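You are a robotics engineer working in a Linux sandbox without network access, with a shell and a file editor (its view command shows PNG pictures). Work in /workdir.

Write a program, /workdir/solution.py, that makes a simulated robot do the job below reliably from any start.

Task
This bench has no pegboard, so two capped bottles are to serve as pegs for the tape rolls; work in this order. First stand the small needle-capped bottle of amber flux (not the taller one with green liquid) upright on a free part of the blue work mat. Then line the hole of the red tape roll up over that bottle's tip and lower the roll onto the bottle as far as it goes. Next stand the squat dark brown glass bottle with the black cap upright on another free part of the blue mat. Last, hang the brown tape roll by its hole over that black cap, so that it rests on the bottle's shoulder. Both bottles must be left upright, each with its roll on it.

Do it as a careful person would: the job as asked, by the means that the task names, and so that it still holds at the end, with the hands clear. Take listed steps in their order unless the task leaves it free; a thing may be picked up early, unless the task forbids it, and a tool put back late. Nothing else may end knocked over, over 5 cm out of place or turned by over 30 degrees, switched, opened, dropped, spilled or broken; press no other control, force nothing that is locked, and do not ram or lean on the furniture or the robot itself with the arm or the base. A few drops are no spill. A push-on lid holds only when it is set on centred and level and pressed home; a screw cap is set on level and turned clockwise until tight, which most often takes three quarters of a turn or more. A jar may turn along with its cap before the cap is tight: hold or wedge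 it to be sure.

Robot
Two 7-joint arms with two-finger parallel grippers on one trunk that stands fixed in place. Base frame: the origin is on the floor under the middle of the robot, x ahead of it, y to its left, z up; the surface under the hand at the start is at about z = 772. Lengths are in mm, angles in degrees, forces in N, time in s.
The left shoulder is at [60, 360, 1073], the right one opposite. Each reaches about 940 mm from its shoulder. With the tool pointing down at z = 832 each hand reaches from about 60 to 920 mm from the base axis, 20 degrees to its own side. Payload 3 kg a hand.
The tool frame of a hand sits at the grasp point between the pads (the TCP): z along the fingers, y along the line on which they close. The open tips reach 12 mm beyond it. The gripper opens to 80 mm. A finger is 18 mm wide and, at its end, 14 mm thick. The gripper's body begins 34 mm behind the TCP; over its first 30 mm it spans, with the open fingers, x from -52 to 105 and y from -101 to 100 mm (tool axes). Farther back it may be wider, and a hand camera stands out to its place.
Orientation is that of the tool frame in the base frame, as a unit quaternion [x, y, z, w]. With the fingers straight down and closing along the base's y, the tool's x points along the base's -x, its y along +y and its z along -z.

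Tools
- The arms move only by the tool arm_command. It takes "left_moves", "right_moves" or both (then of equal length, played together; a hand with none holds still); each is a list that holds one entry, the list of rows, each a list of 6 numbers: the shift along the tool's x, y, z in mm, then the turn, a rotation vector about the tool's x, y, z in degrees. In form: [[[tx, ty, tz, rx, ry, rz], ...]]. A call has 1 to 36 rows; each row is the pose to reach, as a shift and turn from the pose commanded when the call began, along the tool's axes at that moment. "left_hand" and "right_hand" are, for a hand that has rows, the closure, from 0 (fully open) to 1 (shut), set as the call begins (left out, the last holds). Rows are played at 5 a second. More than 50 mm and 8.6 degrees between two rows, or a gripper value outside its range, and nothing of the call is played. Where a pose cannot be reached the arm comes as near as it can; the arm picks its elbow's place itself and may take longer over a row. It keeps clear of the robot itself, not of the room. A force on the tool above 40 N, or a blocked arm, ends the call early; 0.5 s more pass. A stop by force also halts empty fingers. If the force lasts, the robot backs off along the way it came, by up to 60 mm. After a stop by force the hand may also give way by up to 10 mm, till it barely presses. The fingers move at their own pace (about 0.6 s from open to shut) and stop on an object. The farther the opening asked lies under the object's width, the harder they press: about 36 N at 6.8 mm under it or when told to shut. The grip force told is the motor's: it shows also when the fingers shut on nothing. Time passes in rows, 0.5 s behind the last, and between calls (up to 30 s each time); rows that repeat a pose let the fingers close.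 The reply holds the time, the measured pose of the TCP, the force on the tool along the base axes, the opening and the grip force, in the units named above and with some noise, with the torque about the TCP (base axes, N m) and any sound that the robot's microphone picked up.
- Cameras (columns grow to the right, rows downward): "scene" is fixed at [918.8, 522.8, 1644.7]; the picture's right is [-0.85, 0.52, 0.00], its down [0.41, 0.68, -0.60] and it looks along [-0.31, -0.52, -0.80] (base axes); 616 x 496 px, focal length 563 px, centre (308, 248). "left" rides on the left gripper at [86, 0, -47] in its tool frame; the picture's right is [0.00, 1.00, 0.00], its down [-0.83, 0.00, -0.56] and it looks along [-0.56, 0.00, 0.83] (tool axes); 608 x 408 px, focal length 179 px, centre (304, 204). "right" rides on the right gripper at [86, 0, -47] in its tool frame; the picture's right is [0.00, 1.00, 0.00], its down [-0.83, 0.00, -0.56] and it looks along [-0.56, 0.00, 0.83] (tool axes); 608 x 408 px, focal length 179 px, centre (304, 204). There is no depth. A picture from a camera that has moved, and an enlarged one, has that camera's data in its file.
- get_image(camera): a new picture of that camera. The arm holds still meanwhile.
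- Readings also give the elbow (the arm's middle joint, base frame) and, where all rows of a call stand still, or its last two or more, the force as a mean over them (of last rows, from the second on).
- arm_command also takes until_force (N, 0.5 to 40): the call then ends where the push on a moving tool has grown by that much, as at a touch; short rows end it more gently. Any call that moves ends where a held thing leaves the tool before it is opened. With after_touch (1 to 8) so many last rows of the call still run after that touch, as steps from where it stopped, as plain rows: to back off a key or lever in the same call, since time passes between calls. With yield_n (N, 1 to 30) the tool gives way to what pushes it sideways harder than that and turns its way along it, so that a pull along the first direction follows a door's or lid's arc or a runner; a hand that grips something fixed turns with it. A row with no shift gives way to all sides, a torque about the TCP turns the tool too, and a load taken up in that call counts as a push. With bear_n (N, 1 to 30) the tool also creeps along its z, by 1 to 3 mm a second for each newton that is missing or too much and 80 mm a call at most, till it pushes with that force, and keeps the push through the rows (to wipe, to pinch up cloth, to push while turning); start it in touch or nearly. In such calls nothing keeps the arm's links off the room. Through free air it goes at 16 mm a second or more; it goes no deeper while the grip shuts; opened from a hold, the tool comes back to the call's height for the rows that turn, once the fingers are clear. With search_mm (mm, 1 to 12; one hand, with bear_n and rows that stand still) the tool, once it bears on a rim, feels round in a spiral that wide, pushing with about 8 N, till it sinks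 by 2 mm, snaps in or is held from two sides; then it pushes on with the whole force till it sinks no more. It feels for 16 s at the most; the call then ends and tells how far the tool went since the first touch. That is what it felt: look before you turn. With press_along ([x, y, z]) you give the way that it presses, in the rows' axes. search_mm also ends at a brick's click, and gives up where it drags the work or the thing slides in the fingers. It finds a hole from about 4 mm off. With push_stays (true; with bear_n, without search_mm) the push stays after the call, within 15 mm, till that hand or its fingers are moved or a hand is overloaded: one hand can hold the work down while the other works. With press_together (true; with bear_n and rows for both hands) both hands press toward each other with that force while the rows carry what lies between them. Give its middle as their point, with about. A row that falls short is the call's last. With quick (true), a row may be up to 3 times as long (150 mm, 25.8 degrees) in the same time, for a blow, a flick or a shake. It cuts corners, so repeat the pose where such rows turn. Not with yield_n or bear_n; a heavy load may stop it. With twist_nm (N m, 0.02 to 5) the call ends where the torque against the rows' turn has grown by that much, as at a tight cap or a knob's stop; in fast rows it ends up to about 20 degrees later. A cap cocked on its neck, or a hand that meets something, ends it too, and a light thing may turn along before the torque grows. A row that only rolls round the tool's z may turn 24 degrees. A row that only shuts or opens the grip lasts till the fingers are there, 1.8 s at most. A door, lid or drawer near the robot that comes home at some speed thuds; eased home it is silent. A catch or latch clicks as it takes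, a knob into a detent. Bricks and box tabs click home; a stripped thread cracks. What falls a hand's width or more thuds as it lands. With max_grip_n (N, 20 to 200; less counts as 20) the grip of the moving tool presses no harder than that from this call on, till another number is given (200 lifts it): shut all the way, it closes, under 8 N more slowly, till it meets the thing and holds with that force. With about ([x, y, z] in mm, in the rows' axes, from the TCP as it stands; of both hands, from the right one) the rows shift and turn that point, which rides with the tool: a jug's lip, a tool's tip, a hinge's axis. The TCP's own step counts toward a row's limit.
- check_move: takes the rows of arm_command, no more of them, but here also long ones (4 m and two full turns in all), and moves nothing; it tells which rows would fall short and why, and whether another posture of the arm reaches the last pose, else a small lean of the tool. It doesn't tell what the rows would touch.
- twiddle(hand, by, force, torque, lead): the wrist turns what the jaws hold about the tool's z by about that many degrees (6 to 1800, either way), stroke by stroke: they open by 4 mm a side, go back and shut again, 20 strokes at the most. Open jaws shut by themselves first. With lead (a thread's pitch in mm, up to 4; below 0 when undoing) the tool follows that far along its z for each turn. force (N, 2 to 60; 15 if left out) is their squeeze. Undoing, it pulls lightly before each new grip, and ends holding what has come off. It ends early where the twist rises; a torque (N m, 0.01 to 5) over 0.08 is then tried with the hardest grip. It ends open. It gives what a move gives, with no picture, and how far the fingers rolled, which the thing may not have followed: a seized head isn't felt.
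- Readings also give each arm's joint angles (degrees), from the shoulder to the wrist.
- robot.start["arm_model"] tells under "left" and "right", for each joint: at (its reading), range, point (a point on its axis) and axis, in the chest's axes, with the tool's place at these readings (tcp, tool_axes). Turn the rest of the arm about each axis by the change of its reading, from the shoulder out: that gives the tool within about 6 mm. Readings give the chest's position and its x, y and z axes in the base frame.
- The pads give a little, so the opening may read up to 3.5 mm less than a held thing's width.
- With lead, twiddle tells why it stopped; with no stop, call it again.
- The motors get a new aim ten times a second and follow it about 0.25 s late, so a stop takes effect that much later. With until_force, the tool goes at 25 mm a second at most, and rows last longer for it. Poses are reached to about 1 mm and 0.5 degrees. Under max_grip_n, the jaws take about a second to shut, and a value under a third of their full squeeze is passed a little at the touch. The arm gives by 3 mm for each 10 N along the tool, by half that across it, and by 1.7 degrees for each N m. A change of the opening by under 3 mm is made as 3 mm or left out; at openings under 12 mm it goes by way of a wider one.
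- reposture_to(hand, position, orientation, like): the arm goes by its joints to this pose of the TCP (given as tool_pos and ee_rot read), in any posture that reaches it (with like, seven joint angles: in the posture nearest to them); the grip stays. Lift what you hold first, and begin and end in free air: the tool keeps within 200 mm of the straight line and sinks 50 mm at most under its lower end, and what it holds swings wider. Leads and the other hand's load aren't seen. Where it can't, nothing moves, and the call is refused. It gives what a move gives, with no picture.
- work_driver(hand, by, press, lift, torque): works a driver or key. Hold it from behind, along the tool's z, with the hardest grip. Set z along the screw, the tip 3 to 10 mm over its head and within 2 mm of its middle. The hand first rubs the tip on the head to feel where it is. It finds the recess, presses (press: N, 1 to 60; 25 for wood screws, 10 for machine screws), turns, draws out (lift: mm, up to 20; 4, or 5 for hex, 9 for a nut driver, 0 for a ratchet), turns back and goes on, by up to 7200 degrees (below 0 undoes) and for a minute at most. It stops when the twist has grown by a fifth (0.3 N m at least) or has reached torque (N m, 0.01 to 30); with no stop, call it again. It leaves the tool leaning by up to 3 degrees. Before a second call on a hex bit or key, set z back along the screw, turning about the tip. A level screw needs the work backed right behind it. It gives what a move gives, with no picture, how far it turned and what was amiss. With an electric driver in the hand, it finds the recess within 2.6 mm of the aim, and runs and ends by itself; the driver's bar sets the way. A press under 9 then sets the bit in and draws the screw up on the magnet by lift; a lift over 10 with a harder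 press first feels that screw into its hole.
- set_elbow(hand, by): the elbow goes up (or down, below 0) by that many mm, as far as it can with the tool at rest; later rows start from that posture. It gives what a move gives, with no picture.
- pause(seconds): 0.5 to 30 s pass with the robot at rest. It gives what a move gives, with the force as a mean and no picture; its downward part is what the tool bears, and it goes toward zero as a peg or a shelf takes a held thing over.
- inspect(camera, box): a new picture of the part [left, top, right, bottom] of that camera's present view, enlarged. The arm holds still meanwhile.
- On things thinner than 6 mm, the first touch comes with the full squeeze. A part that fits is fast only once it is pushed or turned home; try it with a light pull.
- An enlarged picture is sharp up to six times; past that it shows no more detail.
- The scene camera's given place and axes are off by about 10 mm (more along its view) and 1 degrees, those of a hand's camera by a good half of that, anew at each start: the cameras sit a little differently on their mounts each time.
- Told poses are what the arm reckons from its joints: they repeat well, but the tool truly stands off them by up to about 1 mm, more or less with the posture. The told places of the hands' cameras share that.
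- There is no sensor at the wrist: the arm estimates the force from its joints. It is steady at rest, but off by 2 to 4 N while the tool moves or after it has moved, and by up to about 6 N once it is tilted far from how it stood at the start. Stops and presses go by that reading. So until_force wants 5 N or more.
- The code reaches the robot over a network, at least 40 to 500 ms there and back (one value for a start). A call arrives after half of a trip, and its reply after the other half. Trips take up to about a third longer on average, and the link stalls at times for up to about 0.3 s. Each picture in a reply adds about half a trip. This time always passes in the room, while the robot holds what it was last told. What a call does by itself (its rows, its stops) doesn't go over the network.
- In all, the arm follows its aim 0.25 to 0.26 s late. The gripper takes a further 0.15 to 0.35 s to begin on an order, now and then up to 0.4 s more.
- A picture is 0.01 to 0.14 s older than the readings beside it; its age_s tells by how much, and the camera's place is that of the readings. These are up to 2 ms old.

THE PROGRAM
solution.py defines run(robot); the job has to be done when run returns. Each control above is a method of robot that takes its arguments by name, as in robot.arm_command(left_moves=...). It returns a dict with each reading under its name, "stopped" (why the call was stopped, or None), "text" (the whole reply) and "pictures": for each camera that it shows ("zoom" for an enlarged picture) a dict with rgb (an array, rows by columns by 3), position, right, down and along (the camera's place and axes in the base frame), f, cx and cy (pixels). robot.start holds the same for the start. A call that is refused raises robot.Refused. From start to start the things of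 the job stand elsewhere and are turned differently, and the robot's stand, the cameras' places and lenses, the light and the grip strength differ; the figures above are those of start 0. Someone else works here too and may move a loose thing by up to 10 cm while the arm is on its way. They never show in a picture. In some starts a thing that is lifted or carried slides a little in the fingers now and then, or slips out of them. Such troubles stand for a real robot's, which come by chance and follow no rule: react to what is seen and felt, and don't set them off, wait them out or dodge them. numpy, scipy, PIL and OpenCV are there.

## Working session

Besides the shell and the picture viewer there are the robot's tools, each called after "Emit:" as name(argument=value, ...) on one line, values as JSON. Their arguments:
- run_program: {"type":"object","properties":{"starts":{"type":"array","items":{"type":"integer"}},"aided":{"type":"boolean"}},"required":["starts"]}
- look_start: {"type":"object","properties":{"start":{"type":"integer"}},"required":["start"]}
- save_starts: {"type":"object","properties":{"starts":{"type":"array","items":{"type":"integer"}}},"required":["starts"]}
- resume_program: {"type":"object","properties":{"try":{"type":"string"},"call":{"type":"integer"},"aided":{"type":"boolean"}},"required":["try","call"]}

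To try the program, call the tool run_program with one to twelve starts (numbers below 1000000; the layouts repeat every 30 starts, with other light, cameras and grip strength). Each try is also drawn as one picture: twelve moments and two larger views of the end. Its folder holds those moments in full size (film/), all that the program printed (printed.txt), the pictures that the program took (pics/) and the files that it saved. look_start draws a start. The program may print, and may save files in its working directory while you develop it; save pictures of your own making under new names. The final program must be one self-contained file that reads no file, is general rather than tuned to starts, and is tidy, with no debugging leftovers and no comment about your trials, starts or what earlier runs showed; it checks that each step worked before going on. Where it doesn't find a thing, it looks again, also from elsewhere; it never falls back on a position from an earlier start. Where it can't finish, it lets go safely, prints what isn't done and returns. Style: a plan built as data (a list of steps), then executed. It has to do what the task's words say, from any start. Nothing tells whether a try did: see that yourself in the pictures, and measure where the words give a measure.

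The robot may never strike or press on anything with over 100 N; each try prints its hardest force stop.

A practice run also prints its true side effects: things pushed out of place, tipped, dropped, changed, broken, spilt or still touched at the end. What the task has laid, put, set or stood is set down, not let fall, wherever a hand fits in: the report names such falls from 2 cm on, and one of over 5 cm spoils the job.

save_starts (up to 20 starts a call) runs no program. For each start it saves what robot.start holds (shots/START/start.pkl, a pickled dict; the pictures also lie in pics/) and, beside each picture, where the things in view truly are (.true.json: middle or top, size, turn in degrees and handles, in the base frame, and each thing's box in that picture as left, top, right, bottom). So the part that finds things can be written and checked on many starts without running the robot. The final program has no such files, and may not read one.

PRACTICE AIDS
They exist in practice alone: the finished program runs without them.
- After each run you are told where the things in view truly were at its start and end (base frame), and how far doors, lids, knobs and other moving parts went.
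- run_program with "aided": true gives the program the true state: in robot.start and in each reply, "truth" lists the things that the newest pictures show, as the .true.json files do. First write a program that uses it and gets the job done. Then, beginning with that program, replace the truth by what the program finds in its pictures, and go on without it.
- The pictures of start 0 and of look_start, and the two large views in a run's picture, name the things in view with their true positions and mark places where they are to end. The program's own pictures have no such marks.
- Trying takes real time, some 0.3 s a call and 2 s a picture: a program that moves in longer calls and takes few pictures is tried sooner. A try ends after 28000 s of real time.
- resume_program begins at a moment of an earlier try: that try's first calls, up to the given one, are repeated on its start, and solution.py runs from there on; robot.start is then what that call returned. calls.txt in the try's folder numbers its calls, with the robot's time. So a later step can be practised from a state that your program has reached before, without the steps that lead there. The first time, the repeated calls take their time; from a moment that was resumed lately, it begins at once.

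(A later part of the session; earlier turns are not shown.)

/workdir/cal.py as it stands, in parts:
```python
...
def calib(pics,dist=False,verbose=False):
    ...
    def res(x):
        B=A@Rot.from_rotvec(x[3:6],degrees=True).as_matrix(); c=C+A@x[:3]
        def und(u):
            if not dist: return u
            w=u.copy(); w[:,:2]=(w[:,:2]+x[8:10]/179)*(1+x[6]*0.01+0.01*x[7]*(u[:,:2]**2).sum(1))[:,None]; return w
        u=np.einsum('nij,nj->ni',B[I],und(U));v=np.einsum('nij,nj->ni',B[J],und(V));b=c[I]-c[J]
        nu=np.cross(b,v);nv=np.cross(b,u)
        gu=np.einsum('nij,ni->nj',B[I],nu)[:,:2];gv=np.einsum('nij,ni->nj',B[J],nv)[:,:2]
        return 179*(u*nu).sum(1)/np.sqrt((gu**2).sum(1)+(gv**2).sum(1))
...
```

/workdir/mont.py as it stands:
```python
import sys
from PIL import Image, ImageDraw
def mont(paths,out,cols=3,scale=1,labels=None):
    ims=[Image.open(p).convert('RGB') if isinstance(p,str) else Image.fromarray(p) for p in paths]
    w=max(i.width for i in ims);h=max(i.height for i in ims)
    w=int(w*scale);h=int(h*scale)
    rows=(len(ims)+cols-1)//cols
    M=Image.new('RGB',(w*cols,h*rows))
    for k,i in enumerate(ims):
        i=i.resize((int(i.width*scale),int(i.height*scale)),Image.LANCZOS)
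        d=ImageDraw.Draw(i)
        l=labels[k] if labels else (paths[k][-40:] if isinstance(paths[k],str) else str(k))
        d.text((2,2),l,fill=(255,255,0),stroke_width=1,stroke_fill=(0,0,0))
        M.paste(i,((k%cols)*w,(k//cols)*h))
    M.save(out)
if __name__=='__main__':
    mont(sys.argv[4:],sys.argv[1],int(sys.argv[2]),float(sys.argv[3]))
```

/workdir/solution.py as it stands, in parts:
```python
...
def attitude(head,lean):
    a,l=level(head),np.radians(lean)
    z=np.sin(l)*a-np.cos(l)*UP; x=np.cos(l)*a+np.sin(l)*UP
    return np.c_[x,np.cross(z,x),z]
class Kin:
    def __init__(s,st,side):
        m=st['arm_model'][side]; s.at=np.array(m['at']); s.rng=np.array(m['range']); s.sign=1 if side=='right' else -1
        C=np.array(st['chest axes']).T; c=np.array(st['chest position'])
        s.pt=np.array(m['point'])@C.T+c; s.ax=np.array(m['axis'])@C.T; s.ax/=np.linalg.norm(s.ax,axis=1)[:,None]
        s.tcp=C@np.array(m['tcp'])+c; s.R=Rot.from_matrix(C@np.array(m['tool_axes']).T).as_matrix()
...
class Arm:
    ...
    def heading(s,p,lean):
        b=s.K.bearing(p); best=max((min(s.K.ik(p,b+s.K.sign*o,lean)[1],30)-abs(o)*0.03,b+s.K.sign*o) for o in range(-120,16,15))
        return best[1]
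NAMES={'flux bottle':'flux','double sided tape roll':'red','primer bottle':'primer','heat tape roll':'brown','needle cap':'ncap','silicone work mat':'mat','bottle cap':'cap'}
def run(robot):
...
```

View /workdir/v/a.png

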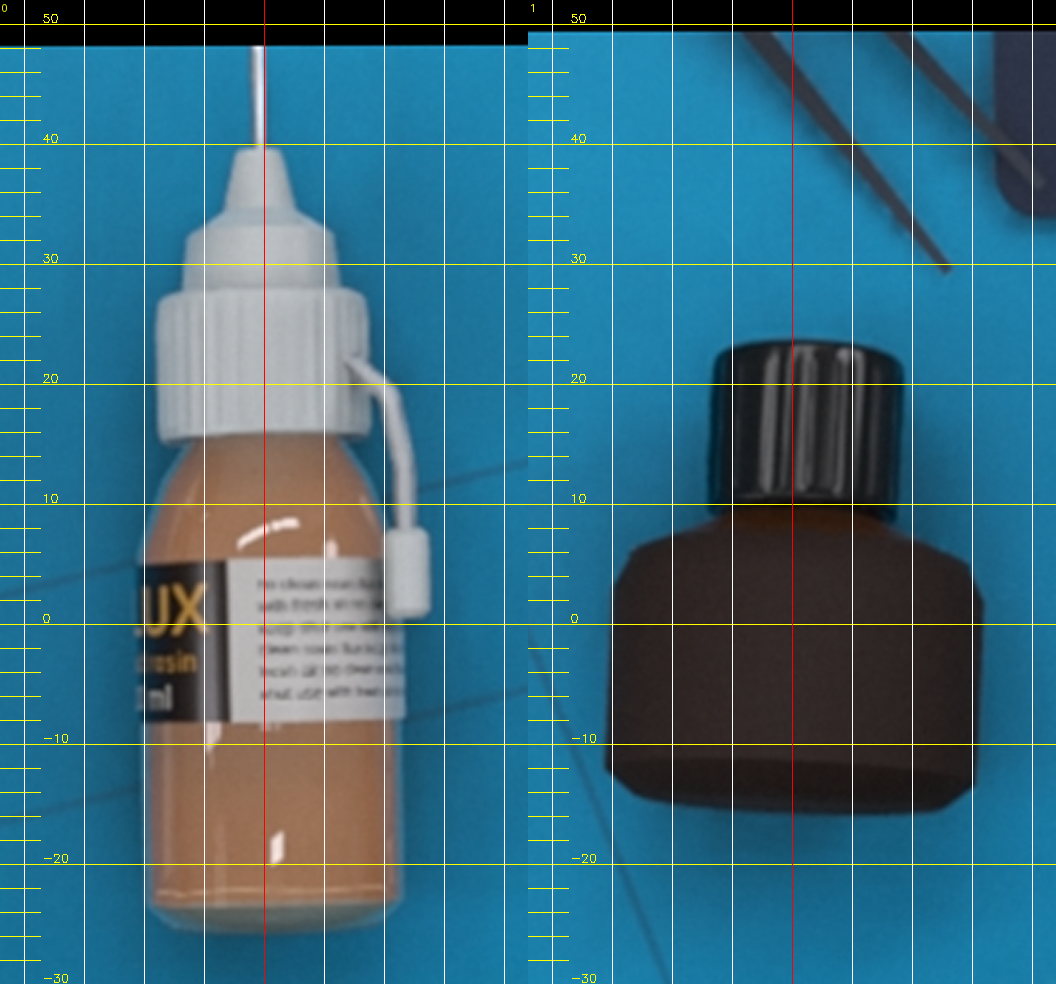

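```bash
cd /workdir
cat > p0_head.py <<'E'
"""Stands two bottles on the blue mat and hangs a tape roll on each.

Lengths are in mm and angles in degrees, in the base frame unless said otherwise.
"""
from dataclasses import dataclass
from typing import NamedTuple

import cv2
import numpy as np
from scipy.optimize import least_squares
from scipy.spatial.transform import Rotation

UP = np.array([0.0, 0.0, 1.0])
BENCH_Z = 765.0


def unit(v):
    return v / np.linalg.norm(v, axis=-1, keepdims=True)


def level(heading):
    """The level unit vector with this heading."""
    return np.array([np.cos(np.radians(heading)), np.sin(np.radians(heading)), 0.0])


def heading_of(v):
    return np.degrees(np.arctan2(v[1], v[0]))


def apart(a, b):
    """The level distance between two points."""
    return np.linalg.norm((a - b)[..., :2], axis=-1)


class Pose(NamedTuple):
    """The middle of a round thing and the direction of its axis, from foot to top."""
    centre: np.ndarray
    axis: np.ndarray

    @property
    def tilt(self):
        return np.degrees(np.arccos(np.clip(self.axis[2], -1, 1)))


E
cat > p1_vision.py <<'E'
# ---------------------------------------------------------------- the things

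@dataclass(frozen=True)
class Thing:
    """A round thing: slices (height, radius, next height, next radius, colour) from its foot up.

    Colours are relative to white; None stands for a printed label. A roll has a core and a hole.
    """
    name: str
    slices: tuple
    middle: float
    core: float = 0.0
    hole: float = 0.0

    @property
    def radius(self):
        return max(max(s[1], s[3]) for s in self.slices)

    @property
    def height(self):
        return self.slices[-1][2]


WHITE, AMBER, GLASS, BLACK = (0.9, 0.9, 0.9), (0.85, 0.58, 0.4), (0.26, 0.18, 0.16), (0.17, 0.17, 0.17)
BORE = (0.3, 0.31, 0.33)
FLUX = Thing("flux bottle", middle=24.5, slices=(
    (1, 10.4, 17, 10.4, AMBER), (17, 11.1, 30, 11.1, None), (30, 10.4, 34, 9.6, AMBER),
    (34, 9.6, 40.3, 6, AMBER), (40.3, 8.8, 52.3, 8.8, WHITE), (52.3, 6.6, 57.5, 6, WHITE),
    (57.5, 6, 59.3, 2.9, WHITE), (59.3, 2.9, 64.5, 1.8, WHITE), (64.5, 0.5, 78, 0.5, None)))
PRIMER = Thing("brown bottle", middle=15, slices=(
    (0, 12.8, 2.7, 15.4, GLASS), (2.7, 15.4, 17.5, 15.4, GLASS), (17.5, 15.4, 21, 13.8, GLASS),
    (21, 13.8, 24.5, 7, GLASS), (24.5, 8.1, 37.3, 8.1, BLACK)))
RED_ROLL = Thing("red roll", middle=9, core=15.4, hole=13.35, slices=((0, 24, 18, 24, (0.85, 0.27, 0.25)),))
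BROWN_ROLL = Thing("brown roll", middle=12, core=16.65, hole=14.5, slices=((0, 24, 24, 24, (0.45, 0.37, 0.3)),))


# ---------------------------------------------------------------- pictures

class View:
    """A picture in colours relative to white, its camera, and which pixels the hand leaves clear."""

    def __init__(self, rgb, place, axes, focal, centre, clear):
        self.rgb, self.place, self.axes = rgb, place, axes
        self.focal, self.centre, self.clear = focal, centre, clear

    def project(self, points):
        v = (points - self.place) @ self.axes
        return self.centre + self.focal * v[..., :2] / np.maximum(v[..., 2:], 1)

    def pixels_per_mm(self, point):
        return self.focal / max((point - self.place) @ self.axes[:, 2], 1)

    def shrunk(self, factor):
        size = np.array(self.clear.shape[::-1]) // factor
        rgb, clear = (cv2.resize(a[:size[1] * factor, :size[0] * factor], size, interpolation=cv2.INTER_AREA)
                      for a in (self.rgb, self.clear))
        return View(rgb, self.place, self.axes, self.focal / factor, (self.centre + 0.5) / factor - 0.5, clear)


def sample(image, pixels):
    """The image's values at these pixels, and zero outside it."""
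    flat = pixels.reshape(-1, pixels.shape[-2], 2).astype(np.float32)
    return cv2.remap(image, flat, None, cv2.INTER_LINEAR).reshape(pixels.shape[:-1] + image.shape[2:])


def fill(image, polygon, value):
    cv2.fillConvexPoly(image, np.round(np.clip(polygon, -9999, 9999) * 16).astype(np.int32), value, shift=4)


def hull(pixels):
    return cv2.convexHull(pixels.astype(np.float32), returnPoints=False)[:, 0]


class Camera:
    """Turns the hand camera's pictures into views, correcting its mount and its colours."""

    def __init__(self):
        self.shift, self.turn, self.white = np.zeros(3), np.eye(3), np.full(3, 200.0)

    def view(self, picture, tcp, attitude, gap):
        told = Rotation.from_matrix(np.array([picture[k] for k in ("right", "down", "along")]).T).as_matrix()
        view = View((picture["rgb"] / self.white).astype(np.float32), picture["position"] + told @ self.shift,
                    told @ self.turn, picture["f"], np.array([picture["cx"], picture["cy"]]) - 0.5,
                    np.ones(picture["rgb"].shape[:2], np.float32))
        finger = np.array([(x, gap / 2 + y, z) for x in (-11, 11)
                           for y, z in ((0, 12), (15, 12), (0, -45), (32, -45))])
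        palm = np.array([(x, y, -33) for x in (-52, 31) for y in (-400, 400)] + [(31, y, -70) for y in (-400, 400)])
        for part in (finger, finger * [1, -1, 1], palm):
            pixels = view.project(tcp + part @ attitude.T)
            fill(view.clear, pixels[hull(pixels)], 0)
        return view

    def calibrate(self, views):
        """Finds the mount that makes the rays to matching features meet, and the colour of white."""
        sift = cv2.SIFT_create(contrastThreshold=0.02, enable_precise_upscale=True)
        rays, marks = [], []
        for view in views:
            grey = np.clip(view.rgb.mean(2) * 200, 0, 255).astype(np.uint8)
            points, mark = sift.detectAndCompute(grey, cv2.erode(view.clear, np.ones((21, 21))).astype(np.uint8))
            rays.append([(*(p.pt - view.centre) / view.focal, 1) for p in points])
            marks.append(mark)
        pairs = [(i, j, rays[i][a.queryIdx], rays[j][a.trainIdx]) for i in range(len(views)) for j in range(i)
                 for a, b in cv2.BFMatcher().knnMatch(marks[i], marks[j], k=2) if a.distance < 0.75 * b.distance]
        first, second, ray1, ray2 = map(np.array, zip(*pairs))
        axes, places = np.array([v.axes for v in views]), np.array([v.place for v in views])

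        def misses(mount):
            turned = axes @ Rotation.from_rotvec(mount[3:], degrees=True).as_matrix()
            moved = places + axes @ mount[:3]
            a, b = np.einsum("nij,nj->ni", turned[first], ray1), np.einsum("nij,nj->ni", turned[second], ray2)
            base = moved[first] - moved[second]
            slopes = np.c_[np.einsum("nij,ni->nj", turned[first], np.cross(base, b))[:, :2],
                           np.einsum("nij,ni->nj", turned[second], np.cross(base, a))[:, :2]]
            return views[0].focal * (a * np.cross(base, b)).sum(1) / np.linalg.norm(slopes, axis=1)

        mount = np.zeros(6)
        for scale in (3, 1, 0.4):
            mount = least_squares(misses, mount, loss="cauchy", f_scale=scale).x
        self.shift, self.turn = mount[:3], Rotation.from_rotvec(mount[3:], degrees=True).as_matrix()
        colours = np.concatenate([v.rgb[v.clear > 0] for v in views])
        self.white = self.white * np.median(colours[colours.min(1) > np.percentile(colours.min(1), 93)], axis=0)


# ---------------------------------------------------------------- matching a thing to pictures

CIRCLE = np.array([level(a)[:2] for a in range(0, 360, 6)])


def faces(thing, pose, view):
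    """The thing's faces from far to near: (outline in space, colour, whether seen through the last one)."""
    sight = view.place - pose.centre
    eye = sight @ pose.axis + thing.middle
    toward = unit(sight - (sight @ pose.axis) * pose.axis + 1e-6)
    ring = CIRCLE @ np.array([toward, np.cross(pose.axis, toward)])

    def rim(height, radius):
        return pose.centre + (height - thing.middle) * pose.axis + radius * ring

    def lit(colour, normal):
        return colour and np.multiply(colour, 0.6 + 0.4 * unit(normal)[2])

    found = []
    for h0, r0, h1, r1, colour in sorted(thing.slices, key=lambda s: -abs(s[0] + s[2] - 2 * eye)):
        side = np.r_[rim(h0, r0), rim(h1, r1)]
        found.append((side[hull(view.project(side))], lit(colour, (h1 - h0) * toward + (r0 - r1) * pose.axis), False))
        if not h0 < eye < h1:
            near, radius, far, normal = (h1, r1, h0, pose.axis) if eye >= h1 else (h0, r0, h1, -pose.axis)
            found.append((rim(near, radius), lit(colour, normal), False))
            if thing.hole:
                found += [(rim(near, thing.core), lit(WHITE, normal), False), (rim(near, thing.hole), BORE, False),
                          (rim(far, thing.hole), None, True)]
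    return found


def draw(found, view, zoom, margin):
    """Paints each face's number. Returns that drawing and the view's pixel at its corner."""
    outlines = [view.project(face[0]) for face in found]
    low = np.floor(np.concatenate(outlines).min(0)).astype(int) - margin
    size = np.ceil(np.concatenate(outlines).max(0)).astype(int) + margin + 1 - low
    drawing = np.zeros(np.minimum(size[::-1], 1500) * zoom, np.uint8)
    for number, (outline, face) in enumerate(zip(outlines, found), 1):
        layer = drawing.copy() if face[2] else drawing
        fill(layer, (outline - low + 0.5) * zoom - 0.5, number)
        if face[2]:
            drawing = np.where(drawing == number - 1, layer, drawing)
    return drawing, low


def likeness(thing, pose, view, centres):
    """How much of the picture's variation the thing explains (up to 1) with its middle at each of these points.

    What lies around the thing is taken to be of any one colour. NaN where most of the thing is out of sight.
    """
    scale = view.pixels_per_mm(pose.centre)
    if scale > view.focal / 45 or sample(view.clear, view.project(centres)).max() == 0:
        return np.full(len(centres), np.nan)
    found = faces(thing, pose, view)
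    border = max(2, round(3 * scale))
    drawing, low = draw(found, view, 3, border)
    paints = np.array([(0, 0, 0, 1, 1)] + [(0,) * 5 if f[1] is None else (*f[1], 0, 1) for f in found], np.float32)
    model = cv2.resize(paints[drawing], None, fx=1 / 3, fy=1 / 3, interpolation=cv2.INTER_AREA)
    colour, behind = model[..., :3], model[..., 3]
    disc = cv2.getStructuringElement(cv2.MORPH_ELLIPSE, (2 * border + 1,) * 2)
    weight = (cv2.dilate(1 - behind, disc) > 0.5) * (model[..., 4] > 0.8).astype(np.float32)

    shifts = np.clip(view.project(centres) - view.project(pose.centre), -150, 150)
    first = np.floor(shifts.min(0)).astype(int) - 1
    size = np.ceil(shifts.max(0)).astype(int) + 1 - first + weight.shape[::-1]
    cut = np.array([[1, 0, 0], [0, 1, 0]]) - np.outer(low + first, [0, 0, 1.0])
    rgb, clear = (cv2.warpAffine(a, cut, size) for a in (view.rgb, view.clear))
    seen = rgb * clear[..., None]

    def total(image, kernel):
        return cv2.matchTemplate(image, kernel, cv2.TM_CCORR)

    count = total(clear, weight) + 1e-3
    squares = total((seen * rgb).sum(2), weight)
    variation = squares - sum(total(seen[..., c], weight) ** 2 for c in range(3)) / count
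    rest = squares - 2 * total(seen, colour * weight[..., None]) + total(clear, (colour ** 2).sum(2) * weight)
    rest -= sum((total(seen[..., c], behind * weight) - total(clear, colour[..., c] * behind * weight)) ** 2
                for c in range(3)) / (total(clear, behind ** 2 * weight) + 1e-3)
    score = cv2.dilate(np.maximum(1 - rest / (variation + 1e-3 * count), 0), np.ones((3, 3)))
    return np.where(sample(count, shifts - first) > 0.6 * weight.sum(), sample(score, shifts - first), np.nan)


def scan(thing, views, guesses, offsets):
    """For each guessed pose, the offset at which the views agree best with it: (likeness, pose), best first."""
    views = [v.shrunk(max(1, round(v.pixels_per_mm(guesses[len(guesses) // 2].centre)))) for v in views]
    found = []
    for guess in guesses:
        scores = np.array([likeness(thing, guess, view, guess.centre + offsets) for view in views])
        score = np.nansum(scores, 0) / (np.isfinite(scores).sum(0) + 0.2)
        found.append((score.max(), Pose(guess.centre + offsets[score.argmax()], guess.axis)))
    return sorted(found, key=lambda entry: -entry[0])


def edges(thing, pose, view):
    """Points on the thing's visible edges, and the edges' normals in the picture."""
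    found = faces(thing, pose, view)
    drawing, low = draw(found, view, 1, 4)
    shades = np.array([(9, 9, 9)] + [(-9, -9, -9) if f[1] is None else f[1] for f in found])
    points, normals = [], []
    for number, (outline, _, _) in enumerate(found, 1):
        closed = np.r_[outline, outline[:1]]
        way = np.r_[0, np.cumsum(np.linalg.norm(np.diff(closed, axis=0), axis=1))]
        here, ahead = (np.array([np.interp(np.arange(0, way[-1], 1.0) + d, way, c, period=way[-1]) for c in closed.T]).T
                       for d in (0, 0.2))
        pixels = view.project(here)
        normal = unit((view.project(ahead) - pixels) @ [[0, -1], [1, 0]] + 1e-9)
        a, b = (drawing[tuple(np.clip(np.round(pixels + d * normal - low)[:, ::-1], 0,
                                      np.array(drawing.shape) - 1).astype(int).T)] for d in (-2, 2))
        visible = (np.maximum(a, b) == number) & (np.abs(shades[a] - shades[b]).max(1) > 0.03)
        points.append(here[visible])
        normals.append(normal[visible])
    return np.concatenate(points), np.concatenate(normals)


def edge_offsets(view, pixels, normals, reach):
    """How far along each normal the picture's nearest clear edge lies, and its strength (0 to 1)."""
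    steps = np.linspace(-1, 1, 41) * (reach + 2)
    line = pixels[:, None] + steps[:, None] * normals[:, None]
    profile = sum(sample(view.rgb, line + d * (normals @ [[0, -1], [1, 0]])[:, None]) for d in (-1.5, 0, 1.5))
    slope = np.linalg.norm(np.gradient(np.sqrt(profile / 3 + 0.02), steps, axis=1), axis=2)
    slope = cv2.GaussianBlur(slope, (0, 1), 1 / (steps[1] - steps[0]))
    peaks = (slope[:, 1:-1] > slope[:, :-2]) & (slope[:, 1:-1] >= slope[:, 2:])
    best = (peaks * np.sqrt(slope[:, 1:-1]) * np.exp(-(steps[1:-1] / reach) ** 2)).argmax(1) + 1
    before, top, after = (slope[np.arange(len(best)), best + d] for d in (-1, 0, 1))
    offset = steps[best] + (steps[1] - steps[0]) * np.clip((after - before) / (4 * top - 2 * (before + after) + 1e-9), -1, 1)
    return offset, peaks.any(1) * sample(view.clear, line).min(1) * top ** 2 / (top ** 2 + 0.015 ** 2)


def refine(thing, pose, views, expected, spread, frame=np.eye(3)):
    """Moves the pose till the thing's edges lie on the pictures' edges. Returns it and the share that do.

    spread: by how much shift and turn along the frame's axes may differ from the expected pose.
    """
    prior = np.kron(np.eye(2), frame.T) / np.r_[spread[:3], np.radians(spread[3:])][:, None]
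    support = 0.0
    for reach in (2.5, 2.5, 1.5, 1.5, 1, 1, 0.6, 0.6, 0.4, 0.4):
        rows, misses, weights, hits = [prior], [], [np.ones(6)], []
        misses.append(prior @ np.r_[expected.centre - pose.centre, np.cross(pose.axis, expected.axis)])
        for view in views:
            scale = view.pixels_per_mm(pose.centre)
            points, normals = edges(thing, pose, view)
            pixels = view.project(points)
            inside = sample(view.clear, pixels) > 0.99 if len(points) else []
            if np.sum(inside) < 20:
                return pose, 0.0
            points, normals, pixels = points[inside], normals[inside], pixels[inside]
            offset, strength = edge_offsets(view, pixels, normals, max(reach * scale, 1.5))
            slopes = np.array([((view.project(points + 0.01 * e) - pixels) * normals).sum(1) for e in np.eye(3)]).T * 100
            rows.append(np.c_[slopes, np.cross(points - pose.centre, slopes)] / scale)
            misses.append(offset / scale)
            weights.append(strength / (1 + (2.5 * offset / scale / reach) ** 2) / 0.3 ** 2)
            hits.append(strength * (np.abs(offset) < max(0.35 * scale, 1)))
        rows, misses, weights = map(np.concatenate, (rows, misses, weights))
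        step = np.linalg.solve(rows.T * weights @ rows, rows.T * weights @ misses)
        pose = Pose(pose.centre + step[:3], Rotation.from_rotvec(step[3:]).apply(pose.axis))
        support = min(h.mean() for h in hits)
    return pose, support


E
cat > tv.py <<'E'
import pickle, time, os
exec(open('p0_head.py').read()+open('p1_vision.py').read())
from mont import mont
np.set_printoptions(precision=2,suppress=True,linewidth=200)
TH=dict(flux=FLUX,red=RED_ROLL,primer=PRIMER,brown=BROWN_ROLL)
def load(d):
    L=pickle.load(open(f'runs/{d}/log.pkl','rb')); cam=Camera()
    mk=lambda l: cam.view(l['pic'],*l['pose'],l['gap'])
    f=f'runs/{d}/cam.pkl'
    if os.path.exists(f): cam.__dict__=pickle.load(open(f,'rb'))
    else: cam.calibrate([mk(l) for l in L if l['tag']=='survey']); pickle.dump(cam.__dict__,open(f,'wb'))
    for l in L: l['view']=mk(l)
    return L,cam
def show(v,items=(),half=None):
    im=np.clip(v.rgb*200*(0.75+0.25*v.clear[...,None]),0,255).astype(np.uint8)
    for th,pose in items:
        for u in v.project(edges(th,pose,v)[0]): cv2.circle(im,tuple(np.round(u*16).astype(int)),12,(0,255,0),-1,shift=4)
    return im
def true(l,n): return np.array(l['truth'][n]['centre'],float)
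E
cat > tv1.py <<'E'
from tv import *
ims=[];lab=[]
for s in range(1,9):
    L,cam=load(f'007_start{s}'); print(s,cam.shift,cam.white)
    for n,th in TH.items():
        l=[l for l in L if l['tag']==n+' hover z'][-1]; v=l['view']; g=Pose(true(l,n),UP); t=time.time()
        p,sup=refine(th,g,[v],g,(50,50,10,1,1,1))
        print('  ',n,p.centre-g.centre,round(p.tilt,1),round(sup,2),likeness(th,p,v.shrunk(round(v.pixels_per_mm(p.centre))),p.centre[None]),round(time.time()-t,2))
        if s in(1,3,7): ims.append(show(v,[(th,p)])); lab.append(f'{s}{n}')
mont(ims,'v/a.png',4,0.75,lab)
E
python3 tv1.py
```

```text
1 [ -0.3   -3.36 -10.58] [247. 243. 242.]
   flux [-0.76  0.46  0.84] 1.8 0.63 [0.78] 0.06
   red [-0.16  0.98  0.39] 0.0 0.98 [0.89] 0.04
   primer [-1.31  0.45 -6.77] 2.0 0.77 [0.] 0.04
   brown [-0.26  0.82 -1.46] 0.1 0.93 [0.8] 0.04
2 [-0.04 -4.29  3.61] [210. 202. 199.]
   flux [-0.49  0.21 -1.05] 0.1 0.79 [0.55] 0.06
   red [-0.56 -0.08  1.11] 0.1 0.98 [0.94] 0.04
   primer [-0.32  0.12  1.12] 1.7 0.87 [0.] 0.04
   brown [-0.8   0.3  -0.53] 0.1 0.93 [0.65] 0.04
3 [-3.66  3.43 -3.58] [167. 161. 148.]
   flux [-0.2   1.01  3.24] 1.3 0.49 [0.79] 0.06
   red [0.33 1.1  1.2 ] 0.2 0.98 [0.67] 0.04
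   primer [-0.54  0.53 -4.68] 2.1 0.81 [0.] 0.04
   brown [ 0.45  1.13 -0.5 ] 0.2 0.97 [0.86] 0.04
4 [-2.88 -3.07 -3.25] [222. 220. 212.]
   flux [0.55 1.38 5.12] 3.7 0.43 [0.69] 0.05
   red [0.49 2.46 2.05] 0.3 0.97 [0.78] 0.04
   primer [ 0.93  2.05 -2.51] 1.6 0.61 [0.] 0.04
   brown [0.55 0.35 0.13] 2.9 0.24 [0.32] 0.04
5 [ -3.16  -4.48 -13.72] [215. 223. 228.]
   flux [-0.15 -0.16 -2.04] 0.6 0.79 [0.75] 0.05
   red [-0.21 -0.12 -0.09] 0.1 0.99 [0.88] 0.04
   primer [-0.07 -0.1   0.61] 1.8 0.88 [0.] 0.04
   brown [-0.43 -0.95 -1.5 ] 0.2 0.96 [0.84] 0.04
6 [ 0.26 -4.52 -7.16] [220. 229. 232.]
   flux [ 0.46 -1.17  0.39] 0.5 0.75 [0.81] 0.05
   red [ 1.87 -0.05  2.27] 0.1 0.98 [0.84] 0.04
   primer [ 0.83 -0.82 -3.77] 0.8 0.76 [0.] 0.04Traceback (most recent call last):
  File "/workdir/tv1.py", line 6, in <module>
    l=[l for l in L if l['tag']==n+' hover z'][-1]; v=l['view']; g=Pose(true(l,n),UP); t=time.time()
      ~~~~~~~~~~~~~~~~~~~~~~~~~~~~~~~~~~~~~~~~^^^^
IndexError: list index out of range
```

View /workdir/v/a.png

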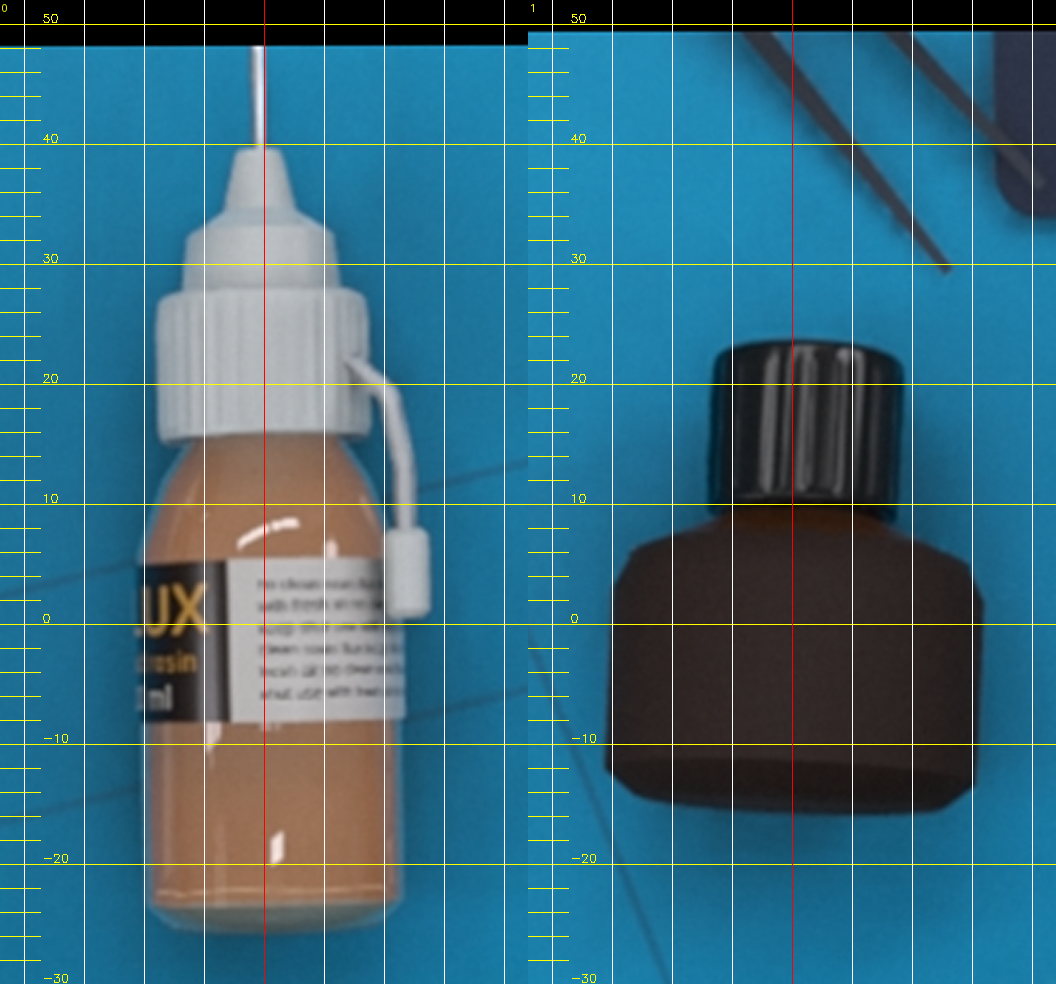

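```bash
cd /workdir && cat > tv1.py <<'E'
from tv import *
ims=[];lab=[];C={}
for s in range(1,9):
    L,cam=load(f'007_start{s}')
    for n,th in TH.items():
      for tag in (' hover z',' done z'):
        if tag==' done z' and n in('red','brown'): continue
        S=[l for l in L if l['tag']==n+tag]
        if not S: continue
        l=S[-1]; v=l['view']; g=Pose(true(l,n),UP); t=time.time()
        p,sup=refine(th,g,[v],g,(50,50,10,1,1,1))
        F=faces(th,p,v); d,low=draw(F,v,1,0); cut=cv2.warpAffine(v.rgb,np.array([[1,0,-low[0]],[0,1,-low[1]]],float),d.shape[::-1])
        for k,f in enumerate(F,1):
            if (d==k).sum()>150 and f[1] is not None and sup>0.5: C.setdefault((n+tag,k),[]).append(np.r_[np.median(cut[d==k],0),f[1]])
        if s in(1,3,4) and tag==' hover z' or (s in (1,3)and tag==' done z'): ims.append(show(v,[(th,p)])); lab.append(f'{s}{n}')
for k,c in sorted(C.items()): print(k,len(c),np.mean(c,0),np.std(c,0)[:3])
mont(ims,'v/a.png',4,0.7,lab)
E
python3 tv1.py
```

```text
('brown hover z', 2) 5 [0.45 0.4  0.34 0.45 0.37 0.3 ] [0.05 0.05 0.04]
('brown hover z', 3) 5 [0.79 0.83 0.88 0.9  0.9  0.9 ] [0.09 0.09 0.1 ]
('brown hover z', 4) 5 [0.32 0.33 0.34 0.3  0.31 0.33] [0.04 0.04 0.05]
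('flux done z', 5) 6 [0.5  0.59 0.66 0.58 0.39 0.27] [0.06 0.03 0.03]
('flux done z', 7) 6 [0.58 0.55 0.55 0.68 0.46 0.32] [0.05 0.06 0.06]
('flux done z', 9) 5 [0.59 0.6  0.6  0.54 0.54 0.54] [0.02 0.05 0.07]
('flux done z', 10) 6 [0.82 0.87 0.89 0.9  0.9  0.9 ] [0.06 0.06 0.06]
('flux done z', 11) 6 [0.73 0.79 0.81 0.58 0.58 0.58] [0.06 0.07 0.07]
('flux done z', 13) 6 [0.93 0.97 0.99 0.85 0.85 0.85] [0.07 0.07 0.07]
('flux done z', 15) 6 [0.76 0.83 0.86 0.61 0.61 0.61] [0.06 0.06 0.07]
('flux done z', 16) 6 [0.87 0.91 0.93 0.9  0.9  0.9 ] [0.07 0.07 0.07]
('flux hover z', 5) 6 [0.58 0.51 0.47 0.58 0.4  0.27] [0.09 0.08 0.07]
('flux hover z', 7) 6 [0.62 0.53 0.48 0.68 0.47 0.32] [0.05 0.04 0.04]
('flux hover z', 9) 5 [0.62 0.58 0.56 0.54 0.54 0.54] [0.03 0.06 0.07]
('flux hover z', 10) 6 [0.93 0.97 0.99 0.9  0.9  0.9 ] [0.09 0.09 0.1 ]
('flux hover z', 11) 6 [0.8  0.85 0.86 0.59 0.59 0.59] [0.08 0.08 0.08]
('flux hover z', 13) 6 [0.99 1.04 1.06 0.85 0.85 0.85] [0.09 0.1  0.1 ]
('flux hover z', 15) 6 [0.84 0.88 0.89 0.62 0.62 0.62] [0.08 0.09 0.09]
('flux hover z', 16) 6 [0.98 1.02 1.04 0.9  0.9  0.9 ] [0.09 0.09 0.1 ]
('primer done z', 3) 2 [0.17 0.37 0.47 0.16 0.11 0.1 ] [0.01 0.15 0.2 ]
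('primer done z', 5) 6 [0.21 0.19 0.19 0.2  0.14 0.12] [0.02 0.02 0.02]
('primer done z', 7) 6 [0.35 0.27 0.23 0.25 0.17 0.15] [0.02 0.02 0.02]
('primer done z', 9) 5 [0.29 0.32 0.35 0.1  0.1  0.1 ] [0.05 0.05 0.06]
('primer done z', 10) 6 [0.25 0.25 0.26 0.17 0.17 0.17] [0.06 0.07 0.07]
('primer hover z', 5) 8 [0.22 0.18 0.16 0.2  0.14 0.12] [0.02 0.02 0.02]
('primer hover z', 7) 8 [0.34 0.26 0.22 0.25 0.17 0.15] [0.02 0.02 0.02]
('primer hover z', 9) 5 [0.33 0.3  0.29 0.1  0.1  0.1 ] [0.12 0.1  0.09]
('primer hover z', 10) 8 [0.3  0.31 0.32 0.17 0.17 0.17] [0.03 0.03 0.03]
('red hover z', 2) 8 [0.75 0.25 0.23 0.85 0.27 0.25] [0.04 0.02 0.02]
('red hover z', 3) 8 [0.8  0.84 0.89 0.9  0.9  0.9 ] [0.04 0.04 0.04]
('red hover z', 4) 8 [0.34 0.34 0.35 0.3  0.31 0.33] [0.03 0.03 0.03]
```

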